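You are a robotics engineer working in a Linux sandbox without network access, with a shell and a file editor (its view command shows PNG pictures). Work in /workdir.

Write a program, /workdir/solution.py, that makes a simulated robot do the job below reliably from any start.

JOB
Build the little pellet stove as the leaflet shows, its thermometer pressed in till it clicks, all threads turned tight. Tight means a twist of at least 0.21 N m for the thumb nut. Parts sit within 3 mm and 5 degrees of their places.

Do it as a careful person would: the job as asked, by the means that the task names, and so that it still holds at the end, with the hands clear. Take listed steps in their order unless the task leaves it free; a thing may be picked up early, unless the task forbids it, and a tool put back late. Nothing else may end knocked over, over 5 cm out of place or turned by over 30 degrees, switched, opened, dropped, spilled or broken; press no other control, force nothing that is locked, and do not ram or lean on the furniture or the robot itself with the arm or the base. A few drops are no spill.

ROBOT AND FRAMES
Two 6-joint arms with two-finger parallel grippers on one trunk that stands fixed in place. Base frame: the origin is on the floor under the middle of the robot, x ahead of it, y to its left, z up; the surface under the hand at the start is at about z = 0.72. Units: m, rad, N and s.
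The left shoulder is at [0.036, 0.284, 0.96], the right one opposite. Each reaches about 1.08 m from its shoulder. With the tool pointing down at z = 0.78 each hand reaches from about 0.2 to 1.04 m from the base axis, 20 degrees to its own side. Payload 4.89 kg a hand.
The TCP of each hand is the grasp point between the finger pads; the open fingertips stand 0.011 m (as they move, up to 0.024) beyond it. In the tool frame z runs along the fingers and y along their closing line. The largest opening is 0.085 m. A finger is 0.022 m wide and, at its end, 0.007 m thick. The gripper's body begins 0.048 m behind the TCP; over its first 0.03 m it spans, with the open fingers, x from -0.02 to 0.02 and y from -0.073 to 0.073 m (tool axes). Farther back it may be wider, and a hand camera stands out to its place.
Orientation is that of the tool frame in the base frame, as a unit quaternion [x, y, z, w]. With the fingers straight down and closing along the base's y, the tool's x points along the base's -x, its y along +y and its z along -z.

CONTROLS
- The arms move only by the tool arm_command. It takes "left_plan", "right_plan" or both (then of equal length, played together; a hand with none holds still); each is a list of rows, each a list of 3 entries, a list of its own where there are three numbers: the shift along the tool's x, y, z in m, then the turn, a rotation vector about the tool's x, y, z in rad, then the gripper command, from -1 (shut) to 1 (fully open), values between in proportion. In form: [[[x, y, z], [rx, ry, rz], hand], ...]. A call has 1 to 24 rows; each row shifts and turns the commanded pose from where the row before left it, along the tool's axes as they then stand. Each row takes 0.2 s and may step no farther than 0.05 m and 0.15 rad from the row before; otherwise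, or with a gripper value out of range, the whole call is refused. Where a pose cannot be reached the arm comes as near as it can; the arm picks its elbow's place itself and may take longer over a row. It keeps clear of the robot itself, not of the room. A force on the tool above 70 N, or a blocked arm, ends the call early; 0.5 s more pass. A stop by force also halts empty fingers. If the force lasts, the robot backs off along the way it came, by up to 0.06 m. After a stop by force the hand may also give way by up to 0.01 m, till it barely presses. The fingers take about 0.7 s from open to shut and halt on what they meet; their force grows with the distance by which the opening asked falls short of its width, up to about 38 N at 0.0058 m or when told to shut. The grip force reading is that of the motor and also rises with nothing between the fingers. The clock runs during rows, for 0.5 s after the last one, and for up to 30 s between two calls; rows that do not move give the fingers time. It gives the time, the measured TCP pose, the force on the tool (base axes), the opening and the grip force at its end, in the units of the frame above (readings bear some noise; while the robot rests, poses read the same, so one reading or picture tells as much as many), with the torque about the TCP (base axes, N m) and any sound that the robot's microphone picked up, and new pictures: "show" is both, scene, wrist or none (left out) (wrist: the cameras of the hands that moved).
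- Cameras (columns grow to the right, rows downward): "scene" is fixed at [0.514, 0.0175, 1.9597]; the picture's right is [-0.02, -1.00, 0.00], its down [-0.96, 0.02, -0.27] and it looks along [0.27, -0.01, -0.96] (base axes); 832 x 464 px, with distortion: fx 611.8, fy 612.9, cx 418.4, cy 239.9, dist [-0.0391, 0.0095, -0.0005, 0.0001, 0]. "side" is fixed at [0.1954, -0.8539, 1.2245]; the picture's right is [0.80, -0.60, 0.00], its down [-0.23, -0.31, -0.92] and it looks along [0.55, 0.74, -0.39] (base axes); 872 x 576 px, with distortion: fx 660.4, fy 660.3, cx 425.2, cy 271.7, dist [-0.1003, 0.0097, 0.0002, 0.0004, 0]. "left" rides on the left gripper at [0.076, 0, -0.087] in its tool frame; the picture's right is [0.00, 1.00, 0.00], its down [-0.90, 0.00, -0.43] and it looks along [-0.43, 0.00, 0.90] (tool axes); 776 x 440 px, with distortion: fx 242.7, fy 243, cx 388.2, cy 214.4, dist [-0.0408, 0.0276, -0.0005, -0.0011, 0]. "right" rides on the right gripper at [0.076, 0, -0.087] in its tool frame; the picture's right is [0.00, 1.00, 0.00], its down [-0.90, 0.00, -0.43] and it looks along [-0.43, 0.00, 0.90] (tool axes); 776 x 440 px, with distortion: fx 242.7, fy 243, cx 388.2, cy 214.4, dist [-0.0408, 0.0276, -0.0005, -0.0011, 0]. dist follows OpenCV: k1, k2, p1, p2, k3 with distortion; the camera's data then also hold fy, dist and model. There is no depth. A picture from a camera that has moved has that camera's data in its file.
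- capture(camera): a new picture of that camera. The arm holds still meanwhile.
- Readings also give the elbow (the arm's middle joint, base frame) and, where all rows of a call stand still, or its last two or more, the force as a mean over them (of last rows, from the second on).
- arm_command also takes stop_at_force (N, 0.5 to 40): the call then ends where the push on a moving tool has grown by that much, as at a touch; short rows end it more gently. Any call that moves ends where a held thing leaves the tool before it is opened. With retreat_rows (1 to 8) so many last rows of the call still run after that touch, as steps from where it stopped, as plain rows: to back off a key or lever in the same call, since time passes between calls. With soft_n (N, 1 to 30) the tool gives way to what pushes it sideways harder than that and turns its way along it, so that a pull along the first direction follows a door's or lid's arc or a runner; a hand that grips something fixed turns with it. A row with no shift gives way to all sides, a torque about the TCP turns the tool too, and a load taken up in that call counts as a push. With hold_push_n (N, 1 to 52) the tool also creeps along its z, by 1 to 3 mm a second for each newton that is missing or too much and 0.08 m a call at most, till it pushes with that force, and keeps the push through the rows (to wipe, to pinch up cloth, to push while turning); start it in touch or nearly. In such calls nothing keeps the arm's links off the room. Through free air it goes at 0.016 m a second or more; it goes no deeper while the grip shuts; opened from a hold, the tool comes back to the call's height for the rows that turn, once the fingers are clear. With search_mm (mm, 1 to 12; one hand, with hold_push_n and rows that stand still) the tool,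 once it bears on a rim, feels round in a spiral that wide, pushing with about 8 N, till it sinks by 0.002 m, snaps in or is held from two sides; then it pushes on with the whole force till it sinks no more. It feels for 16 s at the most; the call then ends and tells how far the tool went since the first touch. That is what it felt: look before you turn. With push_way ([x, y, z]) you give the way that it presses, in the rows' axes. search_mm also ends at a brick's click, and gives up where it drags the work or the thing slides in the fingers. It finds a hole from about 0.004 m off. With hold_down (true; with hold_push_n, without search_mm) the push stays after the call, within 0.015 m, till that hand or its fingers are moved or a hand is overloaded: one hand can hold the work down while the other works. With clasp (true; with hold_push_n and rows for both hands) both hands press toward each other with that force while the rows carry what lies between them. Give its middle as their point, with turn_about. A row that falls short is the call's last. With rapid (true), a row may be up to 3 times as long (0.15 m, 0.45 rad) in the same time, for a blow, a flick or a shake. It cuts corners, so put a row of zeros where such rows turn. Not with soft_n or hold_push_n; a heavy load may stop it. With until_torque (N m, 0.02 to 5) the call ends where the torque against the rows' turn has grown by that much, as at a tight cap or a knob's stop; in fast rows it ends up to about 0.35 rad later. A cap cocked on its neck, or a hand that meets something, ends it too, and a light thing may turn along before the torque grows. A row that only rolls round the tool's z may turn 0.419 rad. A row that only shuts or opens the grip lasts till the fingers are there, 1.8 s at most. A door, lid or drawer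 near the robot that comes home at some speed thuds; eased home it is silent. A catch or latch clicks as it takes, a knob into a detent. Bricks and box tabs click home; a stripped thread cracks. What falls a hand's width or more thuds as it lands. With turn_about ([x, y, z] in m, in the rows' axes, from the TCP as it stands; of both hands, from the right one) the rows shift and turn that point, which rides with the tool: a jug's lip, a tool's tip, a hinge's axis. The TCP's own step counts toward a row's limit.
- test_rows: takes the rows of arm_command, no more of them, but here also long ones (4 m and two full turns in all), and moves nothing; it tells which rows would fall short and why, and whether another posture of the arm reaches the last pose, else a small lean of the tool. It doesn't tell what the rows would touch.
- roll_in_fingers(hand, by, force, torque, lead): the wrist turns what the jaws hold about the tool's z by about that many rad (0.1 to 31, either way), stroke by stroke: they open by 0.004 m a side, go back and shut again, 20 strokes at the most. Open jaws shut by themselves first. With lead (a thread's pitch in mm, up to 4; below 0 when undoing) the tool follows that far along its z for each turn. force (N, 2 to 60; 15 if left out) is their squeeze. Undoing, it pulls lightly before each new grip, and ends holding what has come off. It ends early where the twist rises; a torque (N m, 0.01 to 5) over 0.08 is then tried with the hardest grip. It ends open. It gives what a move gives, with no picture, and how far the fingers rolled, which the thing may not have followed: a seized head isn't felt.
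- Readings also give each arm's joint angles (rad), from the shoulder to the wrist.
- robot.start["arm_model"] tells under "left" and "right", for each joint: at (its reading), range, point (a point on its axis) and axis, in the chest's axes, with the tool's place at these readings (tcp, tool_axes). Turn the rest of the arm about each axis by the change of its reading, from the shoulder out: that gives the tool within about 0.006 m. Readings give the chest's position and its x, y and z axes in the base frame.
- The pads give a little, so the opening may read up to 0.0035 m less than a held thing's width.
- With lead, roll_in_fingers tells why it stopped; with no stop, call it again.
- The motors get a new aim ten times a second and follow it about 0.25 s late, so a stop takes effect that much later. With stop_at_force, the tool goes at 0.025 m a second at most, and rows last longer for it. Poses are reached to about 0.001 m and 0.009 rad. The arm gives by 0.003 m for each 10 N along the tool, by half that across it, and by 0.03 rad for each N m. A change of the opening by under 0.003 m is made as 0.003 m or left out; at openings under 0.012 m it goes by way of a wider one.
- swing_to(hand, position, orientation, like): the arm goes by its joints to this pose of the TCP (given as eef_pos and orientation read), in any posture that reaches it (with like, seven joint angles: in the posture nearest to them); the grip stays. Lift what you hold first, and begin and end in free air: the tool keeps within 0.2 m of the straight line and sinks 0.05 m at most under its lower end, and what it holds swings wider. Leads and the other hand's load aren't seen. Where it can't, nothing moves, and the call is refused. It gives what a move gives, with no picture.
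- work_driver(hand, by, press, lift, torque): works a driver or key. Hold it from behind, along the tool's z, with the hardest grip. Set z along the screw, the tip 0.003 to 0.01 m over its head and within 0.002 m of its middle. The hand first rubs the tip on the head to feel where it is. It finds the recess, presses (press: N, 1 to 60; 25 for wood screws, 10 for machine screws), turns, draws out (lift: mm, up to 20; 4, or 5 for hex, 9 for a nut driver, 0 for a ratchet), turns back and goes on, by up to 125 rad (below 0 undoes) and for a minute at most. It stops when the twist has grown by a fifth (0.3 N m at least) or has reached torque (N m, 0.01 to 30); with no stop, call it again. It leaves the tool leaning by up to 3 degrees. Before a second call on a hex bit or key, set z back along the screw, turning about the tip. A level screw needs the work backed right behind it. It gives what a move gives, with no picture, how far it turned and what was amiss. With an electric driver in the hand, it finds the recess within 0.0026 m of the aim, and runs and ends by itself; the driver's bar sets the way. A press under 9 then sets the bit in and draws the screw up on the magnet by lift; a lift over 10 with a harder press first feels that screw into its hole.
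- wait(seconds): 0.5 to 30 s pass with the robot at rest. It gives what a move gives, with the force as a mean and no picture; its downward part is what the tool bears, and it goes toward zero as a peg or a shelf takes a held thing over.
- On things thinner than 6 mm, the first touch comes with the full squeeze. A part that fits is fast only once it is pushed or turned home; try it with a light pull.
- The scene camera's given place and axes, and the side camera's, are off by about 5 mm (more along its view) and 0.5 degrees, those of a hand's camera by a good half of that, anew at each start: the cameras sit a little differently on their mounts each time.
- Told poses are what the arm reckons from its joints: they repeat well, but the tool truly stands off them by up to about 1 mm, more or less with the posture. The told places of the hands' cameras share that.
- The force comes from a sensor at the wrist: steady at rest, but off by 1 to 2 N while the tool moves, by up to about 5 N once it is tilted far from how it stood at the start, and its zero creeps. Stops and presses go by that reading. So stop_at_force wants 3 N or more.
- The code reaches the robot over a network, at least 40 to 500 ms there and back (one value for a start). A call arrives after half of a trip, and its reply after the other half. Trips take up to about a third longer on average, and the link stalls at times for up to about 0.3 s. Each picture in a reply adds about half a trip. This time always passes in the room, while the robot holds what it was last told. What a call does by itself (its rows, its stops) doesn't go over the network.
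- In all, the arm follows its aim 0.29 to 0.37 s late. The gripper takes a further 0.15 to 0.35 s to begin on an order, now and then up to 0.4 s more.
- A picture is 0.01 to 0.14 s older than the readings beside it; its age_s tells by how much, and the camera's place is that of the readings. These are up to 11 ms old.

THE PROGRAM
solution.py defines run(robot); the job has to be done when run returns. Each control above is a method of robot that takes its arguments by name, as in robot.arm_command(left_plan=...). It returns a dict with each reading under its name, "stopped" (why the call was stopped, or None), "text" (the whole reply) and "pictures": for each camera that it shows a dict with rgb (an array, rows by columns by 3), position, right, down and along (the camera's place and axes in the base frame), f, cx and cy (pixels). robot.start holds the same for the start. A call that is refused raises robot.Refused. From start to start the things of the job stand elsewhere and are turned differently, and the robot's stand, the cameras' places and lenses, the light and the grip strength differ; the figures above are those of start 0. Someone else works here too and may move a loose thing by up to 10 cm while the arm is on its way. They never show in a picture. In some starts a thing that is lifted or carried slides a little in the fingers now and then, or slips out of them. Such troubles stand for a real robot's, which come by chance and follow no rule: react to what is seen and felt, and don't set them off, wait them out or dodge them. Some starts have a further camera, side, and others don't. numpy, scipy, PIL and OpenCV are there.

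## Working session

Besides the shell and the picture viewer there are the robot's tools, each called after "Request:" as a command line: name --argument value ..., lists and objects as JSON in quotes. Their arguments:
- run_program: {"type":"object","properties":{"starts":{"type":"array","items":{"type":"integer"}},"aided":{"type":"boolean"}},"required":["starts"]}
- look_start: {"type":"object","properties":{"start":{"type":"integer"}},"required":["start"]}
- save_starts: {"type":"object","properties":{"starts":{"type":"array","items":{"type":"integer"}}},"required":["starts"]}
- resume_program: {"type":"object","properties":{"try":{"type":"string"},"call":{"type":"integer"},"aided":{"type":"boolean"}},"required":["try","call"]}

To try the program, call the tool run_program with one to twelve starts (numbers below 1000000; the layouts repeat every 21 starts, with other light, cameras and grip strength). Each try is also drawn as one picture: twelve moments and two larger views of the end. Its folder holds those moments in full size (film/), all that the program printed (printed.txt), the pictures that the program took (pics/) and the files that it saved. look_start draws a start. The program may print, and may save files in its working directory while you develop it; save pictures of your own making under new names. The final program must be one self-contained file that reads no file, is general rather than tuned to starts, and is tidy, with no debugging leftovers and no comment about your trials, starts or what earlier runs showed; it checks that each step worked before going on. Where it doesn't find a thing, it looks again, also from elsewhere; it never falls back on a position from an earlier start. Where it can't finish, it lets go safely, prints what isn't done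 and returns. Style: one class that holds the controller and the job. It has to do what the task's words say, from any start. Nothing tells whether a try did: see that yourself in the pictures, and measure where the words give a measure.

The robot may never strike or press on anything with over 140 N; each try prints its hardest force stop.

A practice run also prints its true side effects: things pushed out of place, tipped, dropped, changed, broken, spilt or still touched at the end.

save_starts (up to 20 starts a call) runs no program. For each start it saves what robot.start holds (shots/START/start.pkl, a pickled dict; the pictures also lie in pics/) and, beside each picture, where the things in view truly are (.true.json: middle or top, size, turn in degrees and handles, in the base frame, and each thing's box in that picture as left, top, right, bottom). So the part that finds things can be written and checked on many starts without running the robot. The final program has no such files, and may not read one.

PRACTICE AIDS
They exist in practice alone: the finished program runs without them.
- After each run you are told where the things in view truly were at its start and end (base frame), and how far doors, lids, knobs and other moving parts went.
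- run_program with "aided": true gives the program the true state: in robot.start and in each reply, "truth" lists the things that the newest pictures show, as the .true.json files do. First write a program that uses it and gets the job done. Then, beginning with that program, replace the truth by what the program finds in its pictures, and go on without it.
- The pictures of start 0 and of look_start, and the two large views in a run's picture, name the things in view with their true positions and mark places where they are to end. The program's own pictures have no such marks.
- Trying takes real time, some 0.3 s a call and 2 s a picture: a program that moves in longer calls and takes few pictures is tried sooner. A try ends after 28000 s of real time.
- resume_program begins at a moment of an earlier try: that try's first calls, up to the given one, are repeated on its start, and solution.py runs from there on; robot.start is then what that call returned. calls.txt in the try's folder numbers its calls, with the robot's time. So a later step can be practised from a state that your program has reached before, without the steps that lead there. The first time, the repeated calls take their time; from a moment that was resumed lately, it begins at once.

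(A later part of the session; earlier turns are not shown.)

```bash
cd /workdir; cat src/c_vision.py src/d_control.py
```

```text
# ---------------------------------------------------------------- pictures

def camera_pose(view):
    """Where the camera stood: its told place with the correction found for its mount."""
    return view.told @ view.mount.fix


def project(view, points):
    """The pixels of points that are given in the camera's frame."""
    x, y = (points[:, :2] / np.maximum(points[:, 2:], 1e-3)).T
    k1, k2, p1, p2, k3 = view.dist
    r2 = np.minimum(x * x + y * y, view.widest)
    gain = 1 + r2 * (k1 + r2 * (k2 + r2 * k3))
    return np.c_[x * gain + 2 * p1 * x * y + p2 * (r2 + 2 * x * x),
                 y * gain + 2 * p2 * x * y + p1 * (r2 + 2 * y * y)] * view.focal + view.centre


def make_view(picture, mount, hands):
    """A picture with its camera's data, and the hands (model, pose) that may hide things in it."""
    u, _, vt = np.linalg.svd(np.array([picture['right'], picture['down'], picture['along']], float).T)
    told = frame(picture['position'])
    told[:3, :3] = u @ vt
    image = cv2.GaussianBlur(np.asarray(picture['rgb'], np.float32), (0, 0), 0.7)
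    focal = np.array([picture['f'], picture.get('fy', picture['f'])])
    centre = np.array([picture['cx'], picture['cy']])
    return Record(image=image + 12, told=told, mount=mount, hands=hands, focal=focal, centre=centre, grey=None,
                  dist=np.array(picture.get('dist', np.zeros(5)), float), widest=1.2 * np.sum((centre / focal) ** 2))


def sample(image, pixels):
    """The picture's values at these pixels, an array of any shape by two."""
    listed = pixels.reshape(len(pixels), -1, 2).astype(np.float32)
    values = cv2.remap(image, listed, None, cv2.INTER_LINEAR, borderMode=cv2.BORDER_REPLICATE)
    return values.reshape(*pixels.shape[:-1], -1)


def shades(view, points):
    """The logarithms of the picture's colours at these points (base frame), an array of any shape by three."""
    pixels = project(view, carry(inverse(camera_pose(view)), points.reshape(-1, 3)))
    return np.log(sample(view.image, pixels.reshape(*points.shape[:-1], 2)))


def commonest(shade):
    """The middle of the densest cluster among these shades."""
    spots = np.c_[shade[:, [0, 2]] - shade[:, 1:2], shade.mean(1) / 5]
    near = size(spots[:, None] - spots[None]) < 0.045
    return np.median(shade[near[near.sum(1).argmax()]], 0)


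def likeness(view, shade, paint, upward):
    """How much these shades look like a paint (0 to 1) on a face whose normal points so far upward."""
    paint = np.where((paint == SHEET) & (upward > 0.5), STEEL, paint)
    red, green, blue = np.moveaxis(shade - view.grey, -1, 0)
    colour = np.stack([red - green, blue - green, (red + green + blue) / 3 + 0.35 * (upward < 0.5)], -1)
    return np.exp(-0.5 * np.mean(((colour - COLOURS[paint, :3]) / COLOURS[paint, 3:]) ** 2, -1))


def in_sight(view, points, others=(), border=4):
    """Which points (base frame) lie in the picture, hidden neither by a hand nor by the other things."""
    camera = camera_pose(view)
    local = carry(inverse(camera), points)
    pixels = project(view, local)
    rows, columns = view.image.shape[:2]
    seen = (local[:, 2] > 0.03) & np.all((pixels > border) & (pixels < (columns - border, rows - border)), 1)
    for shape, pose in (*view.hands, *others):
        if seen.any():
            eye = carry(inverse(pose), camera[:3, 3])
            rays = carry(inverse(pose), points[seen]) - eye
            seen[seen] = trace(shape, eye, unit(rays))[0] > size(rays) - 0.002
    return seen


def facing_edges(shape, pose, eye):
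    """The model's edge points that show from the eye, with their tangents and the directions across them.

    Each also has the sign of the contrast expected across it (0: unknown), a weight that is low for bare steel, which
    mirrors what is round it, and tells whether the paint changes there.
    """
    eye = carry(inverse(pose), eye)
    points, tangents = outline_points(shape, eye)
    reach = size(points - eye)
    across = np.cross(unit(points - eye), tangents)
    slant = size(across)
    across = unit(across)
    (d0, n0, p0), (d1, n1, p1) = (trace(shape, eye, unit(points + across * side - eye)) for side in (-2e-4, 2e-4))
    nearer = np.minimum(d0, d1)
    bold = (p0 != p1) | np.isinf(d0 + d1)
    shows = bold | (abs(d0.clip(0, 9) - d1.clip(0, 9)) > 0.004) | (np.sum(n0 * n1, 1) < 0.9)
    keep = (nearer - reach < 0.003) & (reach - nearer < 0.0045) & (slant > 0.25) & shows
    tones = [np.where(np.isfinite(d), TONES[p] + 0.5 * (n @ pose[2, :3] - 1), 0.0)
             for d, n, p in ((d0, n0, p0), (d1, n1, p1))]
    contrast = np.nan_to_num(tones[1] - tones[0])
    weight = np.where(((p0 == STEEL) | np.isinf(d0)) & ((p1 == STEEL) | np.isinf(d1)), 0.3, 1.0)
    return [values[keep] for values in (points, tangents, across, np.sign(contrast) * (abs(contrast) > 0.3), weight, bold)]


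def facing_surface(shape, pose, eye, count=400):
    """Points spread over the side of the model that shows from the eye, with their paints and how they face up."""
    eye = carry(inverse(pose), eye)
    rays = unit(np.random.default_rng(0).uniform(shape.low, shape.high, (count, 3)) - eye)
    depths, normals, paints = trace(shape, eye, rays)
    hit = np.isfinite(depths)
    return eye + rays[hit] * depths[hit, None], paints[hit], normals[hit] @ pose[2, :3]


def visible_edges(view, shape, pose, others=()):
    """Those facing edges that lie in the view and that nothing hides."""
    *facing, _ = facing_edges(shape, pose, camera_pose(view)[:3, 3])
    seen = in_sight(view, carry(pose, facing[0]), others)
    points, tangents, across, sign, weight = (values[seen] for values in facing)
    return Record(view=view, points=points, tangents=tangents, across=across, sign=sign, weight=weight,
                  part=seen.sum() / max(1, len(seen)))


def edge_pixels(edges, pose, camera=None):
    """Where the edge points fall in their view, and the unit normals of the edges there."""
    local = inverse(camera_pose(edges.view) if camera is None else camera) @ pose
    pixels, ahead, aside = (project(edges.view, carry(local, edges.points + 1e-4 * way))
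                            for way in (0, edges.tangents, edges.across))
    normals = unit(ahead - pixels)[:, ::-1] * (1, -1)
    return pixels, normals * np.sign(np.sum(normals * (aside - pixels), 1))[:, None]


def edge_profiles(edges, pixels, normals, reach):
    """How strongly the picture shows the expected edge at each half pixel along each normal."""
    steps = np.arange(-reach - 1, reach + 1.1, 0.5)
    lines = pixels[:, None] + steps[:, None] * normals[:, None]
    along = normals[:, None, ::-1] * (1, -1)
    values = sum(sample(edges.view.image, lines + k * along) for k in (-1.5, 0, 1.5)) / 3
    level = cv2.blur(values, (21, 1), borderType=cv2.BORDER_REFLECT)
    slope = (values[:, 2:] - values[:, :-2]) / level[:, 1:-1]
    grey = slope.mean(2)
    colour = (size(slope - grey[..., None]) - 0.012).clip(0)
    grey = np.where(edges.sign[:, None] == 0, abs(grey), (grey * edges.sign[:, None]).clip(0))
    return steps[1:-1], np.hypot(grey, colour)


def match_edges(edges, pose, reach):
    """For each edge point the pixel of the best edge near it, its normal, how clear it is (0 to 1) and the profile."""
    pixels, normals = edge_pixels(edges, pose)
    steps, strength = edge_profiles(edges, pixels, normals, reach)
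    before, middle, after = strength[:, :-2], strength[:, 1:-1], strength[:, 2:]
    clear = np.where((middle >= before) & (middle > after), middle ** 2 / (middle ** 2 + FAINT ** 2), 0)
    best = np.argmax(clear * middle ** 0.25 * np.exp(-0.7 * (steps[1:-1] / reach) ** 2), 1)
    before, middle, after, clear = (v[np.arange(len(best)), best] for v in (before, middle, after, clear))
    offset = steps[1:-1][best] + (0.25 * (before - after) / np.minimum(before - 2 * middle + after, -1e-9)).clip(-1, 1)
    return pixels + normals * offset[:, None], normals, clear, strength


def best_jump(strength, slopes, spread, reach):
    """The step that brings most edge points onto edges, found by breeding ever finer trial steps from the best ones."""
    widths = np.linalg.cholesky(np.linalg.inv(slopes.T @ slopes / len(slopes) * (3 / reach) ** 2 + np.diag(spread ** -2.0)))
    random = np.random.default_rng(0)
    few = random.permutation(len(slopes))[:400]
    merit, slopes = (strength / (strength + 4 * FAINT))[few], slopes[few]
    trials = np.zeros((1, len(spread)))
    for count, scale, keep in ((2000, 1.5, 40), (1000, 0.6, 25), (700, 0.35, 12), (400, 0.2, 1)):
        changes = random.normal(size=(count, len(spread))) * random.uniform(0, scale, (count, 1)) @ widths.T
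        trials = np.vstack([trials, np.resize(trials, changes.shape) + changes])
        places = np.rint(2 * (trials @ slopes.T + reach)).astype(int).clip(0, merit.shape[1] - 1)
        scores = merit[np.arange(len(few)), places].mean(1) - 0.003 * np.sum((trials / spread) ** 2, 1)
        trials = trials[np.argsort(-scores)[:keep]]
    return trials[0]


def fit(views, shape, pose, slack, others=(), reaches=(5, 2.5, 1.5), calibrate=False, pivot=None):
    """Moves the model till its edges lie on those of the pictures.

    slack is how far it may shift and turn along the axes of pivot (left out: level axes at its own origin). With
    calibrate the cameras' mounts are corrected too. Gives the pose and the share of the edge points that were found.
    """
    pivot = frame(pose[:3, 3], Z * yaw_of(pose)) if pivot is None else pivot
    mounts = list({id(v.mount): v.mount for v in views}.values()) if calibrate else []
    spread = np.concatenate([slack] + [m.slack for m in mounts])
    free = np.flatnonzero(spread)
    start, state, share = inverse(pivot) @ pose, np.zeros(len(spread)), 0.0
    for k, mount in enumerate(mounts, 1):
        state[6 * k:6 * k + 6] = *mount.fix[:3, 3], *turn_of(mount.fix)

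    def apply(values):
        for k, mount in enumerate(mounts, 1):
            mount.fix = frame(*values[6 * k:6 * k + 6].reshape(2, 3))
        return pivot @ frame(values[:3], values[3:6]) @ start

    def misses(values):
        moved = apply(values)
        return np.concatenate([np.sum((project(e.view, carry(inverse(camera_pose(e.view)) @ moved, e.points))
                                       - found) * normals, 1) for e, (found, normals, *_) in zip(all_edges, matches)])

    for reach in reaches:
        all_edges = [e for e in (visible_edges(v, shape, pose, others) for v in views) if len(e.points) > 5]
        if not all_edges:
            return pose, 0.0
        matches = [match_edges(e, pose, reach) for e in all_edges]
        weight = np.concatenate([e.weight for e in all_edges])
        clear = np.concatenate([m[2] for m in matches]) * weight / weight.mean()
        miss = misses(state)
        slopes = np.array([(misses(state + 1e-5 * np.eye(len(state))[k]) - miss) / 1e-5 for k in free]).T
        step, trust = np.zeros(len(free)), min(1.0, 40 * len(matches) / len(miss))
        if reach > 3.5:
            step = best_jump(np.vstack([m[3] for m in matches]), slopes, spread[free], reach)
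        else:
            for _ in range(6):
                weights = trust * clear / (1 + ((miss + slopes @ step) / (0.35 * reach)) ** 2) ** 2
                step = -np.linalg.solve((slopes.T * weights) @ slopes + np.diag(spread[free] ** -2.0),
                                        (slopes.T * weights) @ miss + state[free] / spread[free] ** 2)
        state[free] += step
        pose = apply(state)
        share = float(np.mean(clear * (abs(miss + slopes @ step) < 1.0)))
    return pose, share


def colour_match(views, shape, pose, others=()):
    """How well the model's paints agree with the pictures (0 to 1)."""
    likes = [[]]
    for view in views:
        points, paints, upward = facing_surface(shape, pose, camera_pose(view)[:3, 3])
        points = carry(pose, points)
        likes.append(likeness(view, shades(view, points), paints, upward)[in_sight(view, points, others)])
    likes = np.concatenate(likes)
    return likes.sum() / max(1, len(likes))


def read_needle(view, pose):
    """The thermometer's pose, turned about its stem so that it has the needle where the picture shows it."""
    angles = np.radians(np.arange(360))
    spokes = np.insert(direction(angles).T[:, None] * np.linspace(0.004, 0.01, 7)[:, None], 2, 0.037, 2)
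    shade = shades(view, carry(pose, spokes))
    redness = (0.5 * shade[..., 0] - shade[..., 1]).mean(1)
    redness = sum(np.roll(redness, k) * (7 - abs(k)) for k in range(-6, 7)) / 49
    if redness.max() - np.median(redness) < 0.04:
        return pose
    return pose @ frame(turn=Z * (angles[redness.argmax()] - NEEDLE))


def propose(view, shape, rest, angles, area, half):
    """Poses of a model that lies on the table as rest says, turned by one of the angles: the likeliest first.

    The search covers half[0] by half[1] to either side of the pose area. The picture is laid flat at the heights of
    the model's points, and each of them votes with the edge or the colour that it finds there.
    """
    radius = size(carry(rest, shape.points)[:, :2]).max()
    cell = max(0.0025, radius / 30)
    rim = int(radius / cell) + 2
    xs, ys = (np.arange(-int(h / cell) - rim, int(h / cell) + rim + 1) * cell for h in half)
    ground = carry(area, np.stack(np.meshgrid(xs, ys, 0.0, indexing='ij'), -1)[:, :, 0])
    inner = ground[rim:-rim, rim:-rim]
    eye = camera_pose(view)[:3, 3]

    @cache
    def layer(level):
        points = ground + Z * level
        coarse = in_sight(view, points[::4, ::4].reshape(-1, 3)).reshape(points[::4, ::4].shape[:2])
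        shade = shades(view, points)
        slopes = [cv2.Sobel(shade, cv2.CV_32F, dx, 1 - dx) / 8 for dx in (0, 1)]
        return shade, slopes, coarse.repeat(4, 0).repeat(4, 1)[:len(xs), :len(ys)]

    @cache
    def edge_cue(level, sector):
        _, (along_x, along_y), seen = layer(level)
        cos, sin = np.cos(sector * np.pi / 12), np.sin(sector * np.pi / 12)
        strength = (size(along_y * cos - along_x * sin) - 1.5 * size(along_x * cos + along_y * sin)).clip(0)
        return np.where(seen, strength / (strength + 0.06), 0.15).astype(np.float32)

    @cache
    def paint_cue(level, paint, upward):
        shade, _, seen = layer(level)
        return np.where(seen, likeness(view, shade, paint, upward), 0.3).astype(np.float32)

    def votes(points, cue, *keys):
        total = np.zeros(inner.shape[:2], np.float32)
        chosen = np.linspace(0, len(points) - 1, min(60, len(points))).astype(int)
        for k in chosen:
            row, column = np.rint(points[k, :2] / cell).astype(int) + rim
            level = round(points[k, 2] / 2 / cell) * 2 * cell
            total += cue(level, *(key[k] for key in keys))[row:row + len(total), column:column + total.shape[1]]
        return total / max(1, len(chosen))

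    scores = []
    for angle in angles:
        lying = frame(turn=Z * angle) @ rest
        points, tangents, *_, bold = facing_edges(shape, area @ lying, eye)
        tangents = tangents @ lying[:3, :3].T
        level = bold & (abs(tangents[:, 2]) < 0.4)
        sectors = np.rint(np.arctan2(tangents[level, 1], tangents[level, 0]) * 12 / np.pi).astype(int) % 12
        surface, paints, upward = facing_surface(shape, area @ lying, eye)
        scores.append(votes(carry(lying, points[level]), edge_cue, sectors)
                      * votes(carry(lying, surface), paint_cue, paints, upward > 0.5))
    best, turns = np.max(scores, 0), np.argmax(scores, 0)
    while best.max() > 0.1:
        row, column = np.unravel_index(best.argmax(), best.shape)
        yield area @ frame((xs[row + rim], ys[column + rim], 0), Z * angles[turns[row, column]]) @ rest
        best[size(inner - inner[row, column]) < 0.02] = 0


# ---------------------------------------------------------------- the robot at work

FAST, CARRYING, NEAR, FEELING, CREEPING = 0.045, 0.03, 0.012, 0.003, 0.001  # lengths of a row
STILL = [0, 0, 0]
SENSOR_BACK = 0.14  # about this point behind the TCP the moment reads with the least noise


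class StoveBuilder:
    """The controller and the job. One hand works at a time; a setback in a step is raised as a RuntimeError."""

    def __init__(self, robot):
        self.robot = robot
        self.hand = 'left'
        self.load = self.in_hand = self.held_width = self.turn = self.errand = None
        self.opening = dict.fromkeys(SIDES, WIDEST)
        self.mounts = {camera: Record(fix=np.eye(4), slack=np.repeat((shift, turn), 3)) for camera, shift, turn
                       in (('left', 0.003, 0.005), ('right', 0.003, 0.005), ('scene', 0.006, 0.009))}
        self.things, self.done = [], []
        self.table = self.base = self.home = None
        self.note(robot.start)
        self.middle = (self.tools['left'][:3, 3] + self.tools['right'][:3, 3]) / 2
        self.rests = {hand: self.rest_pose(hand, bearing(hand, self.tools[hand][:3, 3])[0]) for hand in SIDES}

    # ------------------------------------------------------------ moving

    @property
    def tool(self):
        return self.tools[self.hand]

    def note(self, reply):
        """Keeps the readings of a reply."""
        self.reply = reply
        self.tools = {hand: frame(reply[f'{hand}_eef_pos'], Rotation.from_quat(reply[f'{hand}_orientation']).as_rotvec())
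                      for hand in SIDES}
        self.width = reply[f'{self.hand}_gripper_width']
        self.force = np.array(reply[f'{self.hand}_contact_force'])
        self.moment = reply[f'{self.hand}_moment'] + np.cross(SENSOR_BACK * self.tool[:3, 2], self.force)
        if self.load:
            self.load.pose = self.tool @ self.in_hand

    def grip_command(self):
        return 2 * self.opening[self.hand] / WIDEST - 1

    def play(self, rows, **options):
        """Plays rows on the working hand. Tells why it was stopped, if it was."""
        for first in range(0, len(rows), 24):
            self.note(self.robot.arm_command(**{f'{self.hand}_plan': rows[first:first + 24]}, **options))
            if self.load and (self.width < self.held_width - 0.0025 or 'left the tool' in self.reply['text']):
                lost, self.load = self.load, None
                lost.known = False
                raise RuntimeError(f'the {lost.name} slipped out of the fingers')
            if self.reply['stopped']:
                return self.reply['stopped']
        return None

    def stand(self, rows=2, **options):
        return self.play([[STILL, STILL, self.grip_command()]] * rows, **options)

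    def move(self, goal, step=NEAR, **options):
        """Goes straight to the goal. Tells why it was stopped, if it was."""
        return self.play(rows_along([self.tool, goal], step, self.grip_command()), **options)

    def nudge(self, *shifts, turn=STILL):
        """Makes these small steps (base axes), and then stands still for a steady reading."""
        rows = [[(shift @ self.tool[:3, :3]).tolist(), list(turn), self.grip_command()] for shift in shifts]
        self.play(rows + [[STILL, STILL, self.grip_command()]] * 3)

    def settle(self, goal):
        """Brings the load to the goal as nearly as the arm's steps of a millimetre allow."""
        if self.move(goal @ inverse(self.in_hand), 0.005, stop_at_force=6):
            return
        for _ in range(2):
            shift = np.round((goal - self.load.pose)[:3, 3] / 0.00105) * MM * (1, 1, 0)
            turn = turn_of(inverse(self.tool) @ goal @ inverse(self.in_hand))
            turn *= abs(turn) > 0.006
            if shift.any() or turn.any():
                self.nudge(shift, turn=turn.tolist())
        LOG('    miss', POSE(inverse(goal) @ self.load.pose)) #D

    def set_fingers(self, opening):
        self.opening[self.hand] = min(WIDEST, opening)
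        self.stand(1)

    def release(self, opening):
        self.load = None
        self.set_fingers(opening)

    def clearance(self, hand, poses, opening, load=None, in_hand=None, without=()):
        """The least gap between the arm, with its load, and all else in these poses; -1 if one is out of reach."""
        points = gripper(round(opening, 3)).points
        if load:
            points = np.vstack([points, carry(in_hand, load.shape.points[::2])])
        arms = [arm_balls(hand, pose) for pose in poses]
        if any(arm is None for arm in arms):
            return -1.0
        balls = np.vstack(arms + [np.c_[carry(pose, points), np.zeros(len(points))] for pose in poses])
        other = 'left' if hand == 'right' else 'right'
        idle = np.vstack([arm_balls(other, self.rests[other]), (*self.rests[other][:3, 3], 0.075), (0, 0, 0.9, 0.17)])
        outer = np.vstack([arm[9:] for arm in arms] + [(*pose[:3, 3], 0.075) for pose in poses])
        gap = np.min(size(outer[:, None, :3] - idle[:, :3]) - outer[:, 3:] - idle[:, 3])
        for shape, pose in self.scenery(load, *without) + self.room():
            local = carry(inverse(pose), balls[:, :3])
            near = np.max(np.maximum(shape.low - local, local - shape.high), 1) < balls[:, 3] + 0.04
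            if near.any():
                gap = min(gap, np.min(distance(shape, local[near]) - balls[near, 3]))
        return min(gap, 0.04)

    def route(self, goal):
        """Poses along a clear way to the goal. An empty hand keeps well up; a load stays low and off other things."""
        hand, opening, start = self.hand, max(self.width, self.opening[self.hand]), self.tool
        gap = partial(self.clearance, hand, opening=opening, load=self.load, in_hand=self.in_hand)
        needs = [min(0.01, gap([end])) - 0.003 for end in (start, goal)]
        if apart(start, goal) < 0.04 and angle_between(start, goal) < 0.4 and gap(line(start, goal)) > min(needs):
            return line(start, goal)
        rims = HAND_BALLS[:, None, :3] + HAND_BALLS[:, None, 3:] * np.array([X, -X, Y, -Y, Z])
        carried = carry(self.in_hand, self.load.shape.points) if self.load else np.zeros((1, 3))
        hanging = np.vstack([carried, gripper(round(opening, 3)).points[::2], *rims])
        floor, slope = (TABLE, 1.5) if self.load else (TABLE + 0.11, 0.5)
        ground = relief(self.scenery(self.load), 0.02 if self.load else 0.035)

        def way(laps, spare, bulge):
            poses = np.array([drawn_in(hand, shifted(pose, Z * (max(start[2, 3], goal[2, 3]) - pose[2, 3])))
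                              for pose in arc(hand, start, goal, laps, bulge)])
            places = poses[:, :3, 3]
            offsets = hanging @ poses[:, :3, :3].transpose(0, 2, 1)
            under = ground(places[:, None] + offsets).clip(floor)
            levels = np.max(under + spare - offsets[..., 2], 1)
            levels[[0, -1]] = np.maximum(levels[[0, -1]], (start[2, 3], goal[2, 3]))
            gone = np.cumsum(size(np.diff(places, axis=0, prepend=places[:1])))
            levels = cv2.dilate(levels, np.ones(3)).ravel()
            places[:, 2] = np.max(levels - slope * abs(gone[:, None] - gone), 1)
            risk = places[:, 2] - TABLE + 0.1 * (under[:, :len(carried)].max(1) > floor + 0.005)
            if self.load:
                risk += np.any(abs(carry(inverse(self.table), places)[:, :2]) > np.subtract(TABLE_HALF, 0.05), 1)
            return np.diff(gone) @ (0.05 + risk[1:]), poses

        bulges = [np.zeros(2)] + [length * direction(k * np.pi / 4) for length in (0.07, 0.15, 0.25) for k in range(8)]
        for spare, laps in product((0.02, 0.07, 0.14), (0, 1, -1)):
            if not all(posture(hand, drawn_in(hand, shifted(pose, Z * (0.95 - pose[2, 3]))))
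                       for pose in arc(hand, start, goal, laps, bulges[0])[2:-2:2]):
                continue
            ways = (way(laps, spare, bulge) for bulge in bulges)
            for _, poses in sorted(ways, key=lambda way: way[0]) if self.load else ways:
                across = [drawn_in(hand, pose) for pose in poses]
                up, down = line(start, across[0]), line(across[-1], goal)
                if gap(up) > needs[0] and gap(down) > needs[1] and all(
                        gap(half) > min(0.012, gap(half[:1]) - 0.003)
                        for half in (across[:len(across) // 2], across[:len(across) // 2 - 1:-1])):
                    return up + across + down
        raise RuntimeError('there is no clear way')

    def travel(self, goal):
        if self.play(rows_along(self.route(goal), CARRYING if self.load else FAST, self.grip_command())):
            raise RuntimeError('the arm was stopped on its way')
        if size((goal - self.tool)[:3, 3]) > 0.02 or angle_between(goal, self.tool) > 0.15:
            raise RuntimeError('the arm did not get where it was sent')

    @staticmethod
    def rest_pose(hand, heading):
        return flat(*shoulder(hand)[:2], heading, 1.08) @ frame(X * 0.29, Z * 0.45 * SIDES[hand]) @ DOWN

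    def rest(self):
        """Takes the working hand out of the way."""
        self.opening[self.hand] = WIDEST if self.width > 0.06 else self.opening[self.hand]
        if size(self.tool[:3, 3] - self.rests[self.hand][:3, 3]) > 0.02:
            self.travel(self.rests[self.hand])

    def use(self, hand):
        if hand != self.hand:
            self.rest()
            self.hand = hand
            self.note(self.reply)

    # ------------------------------------------------------------ looking

    def view_of(self, camera, picture):
        hands = [camera] if camera in SIDES else SIDES
        view = make_view(picture, self.mounts[camera], [
            (gripper(round(min(WIDEST, self.reply[f'{hand}_gripper_width']), 3)), self.tools[hand]) for hand in hands])
        area, half = (flat(*self.middle[:2]), (0.3, 0.3)) if self.table is None else (self.table, TABLE_HALF)
        eye = camera_pose(view)
        rays = np.c_[np.random.default_rng(0).uniform(-1, 1, (1200, 2)) * view.centre / view.focal, np.ones(1200)] @ eye[:3, :3].T
        ground = eye[:3, 3] + rays * (TABLE - eye[2, 3]) / rays[:, 2:]
        ground = ground[in_sight(view, ground)]
        bare = np.all(abs(carry(inverse(area), ground)[:, :2]) < half, 1) & in_sight(view, ground, self.scenery() + self.room())
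        view.grey = commonest(shades(view, ground[bare] if bare.sum() > 20 else ground))
        SNAP(self, camera, view) #D
        return view

    def look(self):
        """A picture of the working hand's camera, taken at rest."""
        self.stand(show='wrist')
        return self.view_of(self.hand, self.reply['pictures'][self.hand])

    def overview(self):
        self.rest()
        return self.view_of('scene', self.robot.capture(camera='scene')['pictures']['scene'])

    def scenery(self, *without):
        """The models and poses of the known things, which may hide others."""
        return [(t.shape, t.pose) for t in self.things if t.known and not among(t, without)]

    def room(self):
        return [] if self.table is None else [(ROOM, self.table)]
```

```bash
cd /workdir; cat src/e_find.py
```

```text
    def hands_for(self, point):
        return sorted(SIDES, key=lambda hand: bearing(hand, point)[1] - 0.1 * (hand == self.hand))

    def look_at(self, point, reach, hands=None, roll=0.0):
        """Brings a hand's camera to this distance from the point and takes a picture; None if no hand can."""
        hands = hands or self.hands_for(point)
        for lean, hand, turn in product(np.radians(np.arange(0, 61, 15)), hands, (0, 0.5, -0.5)):
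            heading = bearing(hand, point)[0] + 0.15 * SIDES[hand] + turn
            pose = frame(turn=Z * heading) @ frame(turn=Y * -lean) @ frame(turn=Z * roll) @ DOWN
            pose[:3, 3] = point - pose[:3, :3] @ (LENS + reach * np.array([-0.17, 0, 0.985]))
            if self.clearance(hand, [pose], WIDEST) > 0.025:
                self.use(hand)
                self.opening[hand] = WIDEST
                self.travel(pose)
                return self.look()
        return None

    def look_across(self, tool):
        """A picture of what lies under this pose of the tool with the hand turned well aside, if there is room for that."""
        for lift, roll in product((0.02, 0.06, 0.11), (1.4, 0.9)):
            poses = [shifted(tool @ frame(turn=Z * roll * side), Z * lift) for side in (1, -1)]
            poses = [pose for pose in poses if self.clearance(self.hand, [pose], self.opening[self.hand]) > 0.015]
            if poses:
                self.travel(min(poses, key=lambda pose: posture(self.hand, pose).strain))
                return [self.look()]
        return []

    def rate(self, thing, views, pose, freely=False):
        """Fits a loose thing to the views from this pose on, at its height and tilt or else freely.

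        Gives the pose and how surely the thing is there (0 to 1).
        """
        spins = thing.name in ROUND and lean_of(pose) < 0.3
        sways = thing.name in PLATE_PLACES and not has_fallen(pose)
        slack, pivot, others = (0.01, 0.01, 0.0003, 0, 0.05 * sways, 0 if spins else 0.06), None, self.scenery(thing)
        if freely:
            slack, pivot = (0.008, 0.008, 0.008, 0.15, 0.15, 0 if spins else 0.1), frame(middle_of(thing.shape, pose))
        elif has_fallen(pose):
            slack, pivot = (0.01, 0.01, 0.0003, 0, 0, 0 if spins else 0.15), frame(middle_of(thing.shape, pose))
        found, share = fit(views, thing.shape, pose, slack, others, (14, 8) * freely + (10, 5, 2.5, 1.5)[freely:], pivot=pivot)
        shown = max(visible_edges(view, thing.shape, found, others).part for view in views)
        sureness = share * colour_match(views, thing.shape, found, others) * min(1.0, shown / 0.35)
        if thing.name == 'thermometer' and views[-1].mount is not self.mounts['scene'] and not has_fallen(pose):
            found = read_needle(views[-1], found)
        return found if freely else shifted(found, Z * (pose[2, 3] - found[2, 3])), sureness

    def is_vacant(self, thing, pose):
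        """Whether no other known thing is where this one would be. Only what stands on the table needs the room above."""
        if tilt_of(pose) > 0.1 or not on_table(thing.shape, pose):
            middle = middle_of(thing.shape, pose)
            core = middle + np.multiply.outer((0.3, 0.6), carry(pose, thing.shape.points[::3]) - middle).reshape(-1, 3)
            return all(np.mean(distance(shape, carry(inverse(place), core)) < -0.001) < 0.25
                       for shape, place in self.scenery(thing) + self.room())
        own = footprint(thing.shape, [pose], 0)
        others = [footprint(shape, [place], 0) for shape, place in self.scenery(thing) if on_table(shape, place)]
        return all(overlap(own, other) < 0.3 * min(cv2.contourArea(own), cv2.contourArea(other)) for other in others)

    def proposals(self, thing, view, rest, area, half, swing=np.pi):
        """Vacant poses in an area of the view for a thing that lies as rest says, turned by swing at most."""
        sides = LIKE_SIDES.get(thing.name, 1) if lean_of(rest) < 0.3 else 1
        pitch = 0.2 if thing.name in ROUND else 0.07
        steps = round(min(swing, np.pi / sides) / pitch) if sides < 24 else 0
        proposed = propose(view, thing.shape, rest, np.arange(-steps, steps + 1) * pitch, area, half)
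        return (pose for pose in islice(proposed, 60) if self.is_vacant(thing, pose))

    def find(self, thing, view, area, half, rests=(np.eye(4),), swing=np.pi, guesses=(), enough=0.4):
        """Searches an area of the view for a thing, turned by swing at most. Tells whether it is there."""
        poses = list(guesses)
        for rest in rests:
            poses += islice(self.proposals(thing, view, rest, area, half, swing), 3)
        if rests and swing == np.pi and thing.name in ('base', 'hood', 'full rack'):
            poses += [pose @ frame(turn=Z * np.pi) for pose in poses[:3]]
        rated = [self.rate(thing, [view], pose) for pose in poses]
        pose, sureness = max((r for r in rated if self.is_vacant(thing, r[0])), key=lambda r: r[1], default=(None, 0))
        LOG(f'  find {thing.name} {sureness:.2f} of', np.round([r[1] for r in rated], 2), POSE(pose), TRUE(thing.name, pose)) #D
        found = sureness > enough * (0.8 if thing.name in ('base', 'hopper') else 1)
        if found:
            thing.pose, thing.known = pose, True
        return found

    def find_near(self, thing, view):
        """Finds a thing at or near its last place, and brings the places of its neighbours up to date."""
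        area = ground_of(thing.pose)
        rests = [inverse(area) @ thing.pose]
        found = (self.find(thing, view, area, (0, 0), (), guesses=[thing.pose], enough=0.55)
                 or self.find(thing, view, area, (0.025, 0.025), rests, 0.15, enough=0.65)
                 or self.find(thing, view, area, (0.13, 0.13), rests, guesses=[thing.pose]))
        for other in self.things:
            if not among(other, (thing, self.base, self.load)) and other.known and apart(other.pose, area) < 0.2:
                pose, sureness = self.rate(other, [view], other.pose)
                other.pose = pose if sureness > 0.55 else other.pose
        return found

    def sightings(self, thing, view, area, half, heaped=True):
        """Where a lost thing may lie in an area of the view, any way up, also on other things: (pose, sureness), best first."""
        ground = relief(self.scenery(thing), 0.005)
        grid = carry(area, [(x, y, 0) for x in np.linspace(-1, 1, 41) * half[0] for y in np.linspace(-1, 1, 41) * half[1]])
        levels, counts = np.unique(np.rint((ground(grid) - TABLE) / 0.011) * 0.011, return_counts=True)
        falls = FALLS.get(thing.name, [np.eye(4)])
        poses = [thing.taken_at] + [self.seat_of(step) for step in STEPS[len(self.done):][:1] if step.name == thing.name]
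        for rest in falls:
            poses += islice(self.proposals(thing, view, rest, area, half), 2)
        for level, rest in product([levels[k] for k in np.argsort(-counts)[:5] if levels[k] and counts[k] > 25 and heaped], falls[:3]):
            poses += islice((pose for pose in self.proposals(thing, view, rest, shifted(area, Z * level), half)
                             if np.mean(abs(ground(carry(pose, thing.shape.points)) - TABLE - level) < 0.012) > 0.25), 2)
        rated = (self.rate(thing, [view], pose) for pose in poses)
        return sorted((r for r in rated if self.is_vacant(thing, r[0])), key=lambda r: -r[1])

    def inspect(self, thing, spot):
        """Looks closely round a spot, and from three sides at what looks like the thing. Gives its pose and the sureness."""
        reach = 0.16 + 0.7 * size(thing.shape.high - thing.shape.low)
        view = self.look_at(spot, max(0.25, reach))
        seen = view and self.sightings(thing, view, flat(*spot[:2]), (0.15, 0.15))
        LOG('  glance', *['%.2f/%d/%s' % (s, np.degrees(tilt_of(p)), (middle_of(thing.shape, p) * 1e3).round()) for p, s in (seen or [])[:4]]) #D
        if not seen or seen[0][1] < 0.22:
            return None, 0.0
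        middle = middle_of(thing.shape, seen[0][0])
        aims = (middle + np.append(0.3 * reach * direction(bearing(self.hand, middle)[0] + turn), 0) for turn in (1.3, -1.3, np.pi))
        views = [view for aim in aims if (view := self.look_at(aim, 0.8 * reach))] or [view]
        seen = seen[:3] + self.sightings(thing, views[-1], flat(*middle[:2]), (0.04, 0.04))[:6]
        rated = [self.rate(thing, views, pose) for pose, _ in seen]
        likeliest = max(rated, key=lambda r: r[1])[0]
        ground = flat(*middle_of(thing.shape, likeliest)[:2], yaw_of(likeliest), lowest(thing.shape, likeliest))
        for rest, turn in product(FALLS.get(thing.name, []), np.arange(12) * np.pi / 6):
            if thing.name in ROUND and lean_of(rest) > 0.3:
                rated.append(self.rate(thing, views, ground @ frame(turn=Z * turn) @ rest))
        best = max(sureness for _, sureness in rated)
        for pose, _ in sorted(rated, key=lambda r: -r[1])[:6] if thing.name in STAGES else ():
            askew, sureness = self.rate(thing, views, pose, freely=True)
            if lowest(thing.shape, askew) > TABLE - 0.003 and sureness > best + 0.09 * on_table(thing.shape, askew):
                rated.append((askew, sureness))
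        LOG('  inspect', *['%.2f/%d/%d' % (s, np.degrees(tilt_of(p)), (lowest(thing.shape, p) - TABLE) * 1e3) for p, s in sorted(rated, key=lambda r: -r[1])[:10]]) #D
        pose, sureness = max((r for r in rated if self.is_vacant(thing, r[0])), key=lambda r: r[1], default=(None, 0.0))
        LOG('  inspected', thing.name, round(sureness, 2), POSE(pose), 'tilt', None if pose is None else round(np.degrees(tilt_of(pose))), TRUE(thing.name, pose)) #D
        return pose, sureness

    def search(self, thing):
        """Looks for a thing where it last was, then all over the table from above, then with the hands' cameras."""
        LOG('search', thing.name) #D
        area, half = (flat(*self.middle[:2]), (0.6, 0.6)) if self.table is None else (self.table, TABLE_HALF)
        thing.known, last = False, np.append(middle_of(thing.shape, thing.pose)[:2], TABLE + 0.02)

        def spots():
            yield last
            view = self.overview()
            seen = self.sightings(thing, view, area, half, heaped=False)
            LOG('  overview', *['%.2f/%d/%s' % (s, np.degrees(tilt_of(p)), (middle_of(thing.shape, p) * 1e3).round()) for p, s in seen[:6]]) #D
            yield from (middle_of(thing.shape, pose) for pose, sureness in seen if sureness > 0.2)
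            grid = carry(area, [(x, y, 0.02) for x in (-0.28, -0.03, 0.22) for y in np.linspace(-0.48, 0.48, 5)])
            yield from sorted(grid, key=lambda spot: size(spot - last))

        visited, pose, sureness = [], None, 0.0
        for spot in spots():
            if all(size(spot - other) > 0.06 for other in visited):
                visited.append(spot)
                pose, sureness = max((pose, sureness), self.inspect(thing, spot), key=lambda r: r[1])
                if sureness > 0.38:
                    break
        if sureness < 0.28:
            raise RuntimeError(f'the {thing.name} is nowhere to be seen')
        thing.pose, thing.known = pose, True

    def add(self, name, pose=None):
        known, pose = pose is not None, flat(*self.middle[:2]) if pose is None else pose
        thing = Record(name=name, shape=SHAPES[name], known=known, pose=pose, taken_at=pose)
        self.things.append(thing)
        return thing

    def find_table(self, view):
        """Fits the table's outline round the base, and picks resting places for the hands that keep off the wall."""
        self.table, share = fit([view], TOP, ground_of(self.base.pose), (0.01, 0.01, 0, 0, 0, 0.01), self.scenery())
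        LOG('table', POSE(inverse(self.base.pose) @ self.table), round(share, 2)) #D
        for hand in SIDES:
            poses = (self.rest_pose(hand, heading * SIDES[hand]) for heading in np.arange(-0.3, -1.2, -0.15))
            self.rests[hand] = next((p for p in poses if self.clearance(hand, [p], WIDEST) > 0.035), self.rests[hand])

    def survey(self):
        """Finds the base, the table and all the parts."""
        self.things = []
        for hand in SIDES:
            self.use(hand)
            self.rest()
        view = self.overview()
        self.base = self.add('base')
        if not self.find(self.base, view, flat(*self.middle[:2]), (0.6, 0.6)):
            self.search(self.base)
        self.find_table(view)
        for hand in SIDES:
            self.hand = hand
            self.note(self.reply)
            self.rest()
        seen = self.base.pose
        self.find_base()
        view.mount.fix = inverse(view.told) @ self.base.pose @ inverse(seen) @ camera_pose(view)
        fit([view], self.base.shape, self.base.pose, np.zeros(6), reaches=(3, 2, 1.5), calibrate=True)
        self.find_table(view)
        view = self.overview()
        missing = []
        for name in ('hood', 'full rack', *['brick'] * 4, 'grate', 'hopper', 'nut', 'nut', 'stand', 'lid', 'thermometer',
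                     'cowl', 'chimney'):
            if not self.find(self.add(name), view, self.table, TABLE_HALF):
                missing.append(self.things[-1])
        for thing in missing:
            self.search(thing)
        rack = self.named('full rack')[0]
        rack.name, rack.shape = 'rack', SHAPES['rack']
        for name, place in PLATE_PLACES.items():
            self.add(name, rack.pose @ place)
        self.calibrate()
        self.home = self.base.pose

    def named(self, name):
        return [thing for thing in self.things if thing.name == name]

    def find_base(self, hands=None):
        """Looks at the base from near by and finds its pose. Gives the view."""
        for reach in (0.27, 0.33, 0.39):
            view = self.look_at(carry(self.base.pose, Z * self.base.shape.high[2] / 2), reach, hands)
            if view and self.find_near(self.base, view):
                return view
        raise RuntimeError('the base does not show where it should be')

    def calibrate(self):
        """Finds how the hands' cameras truly sit, from pictures of the base with each hand turned to all sides."""
        base = self.base
        for hand in self.hands_for(base.pose[:3, 3])[::-1]:
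            views = [self.look_at(carry(base.pose, Z * 0.03), reach, [hand], roll)
                     for reach, roll in ((0.2, 1.9), (0.3, 0.6), (0.2, -0.6), (0.27, -1.9))]
            views = [view for view in views if view]
            if len(views) < 3:
                continue
            mount, before, results = self.mounts[hand], self.mounts[hand].fix, []
            for depth in (0, -0.007, 0.007, -0.013, 0.013):
                mount.fix = before @ frame(Z * depth)
                pose, share = fit(views, base.shape, base.pose, (0.01, 0.01, 0, 0, 0, 0.05), self.scenery(base),
                                  (14, 10, 6, 3, 2, 1.5, 1.5), calibrate=True)
                LOG('calibrated', hand, len(views), round(share, 2), POSE(mount.fix), POSE(pose)) #D
                results.append((share, pose, mount.fix))
                if share > 0.62:
                    break
            share, pose, fix = max(results, key=lambda result: result[0])
            if share < 0.45:
                mount.fix = before
                raise RuntimeError('the pictures of the base do not agree')
            base.pose, mount.fix = pose, fix
```

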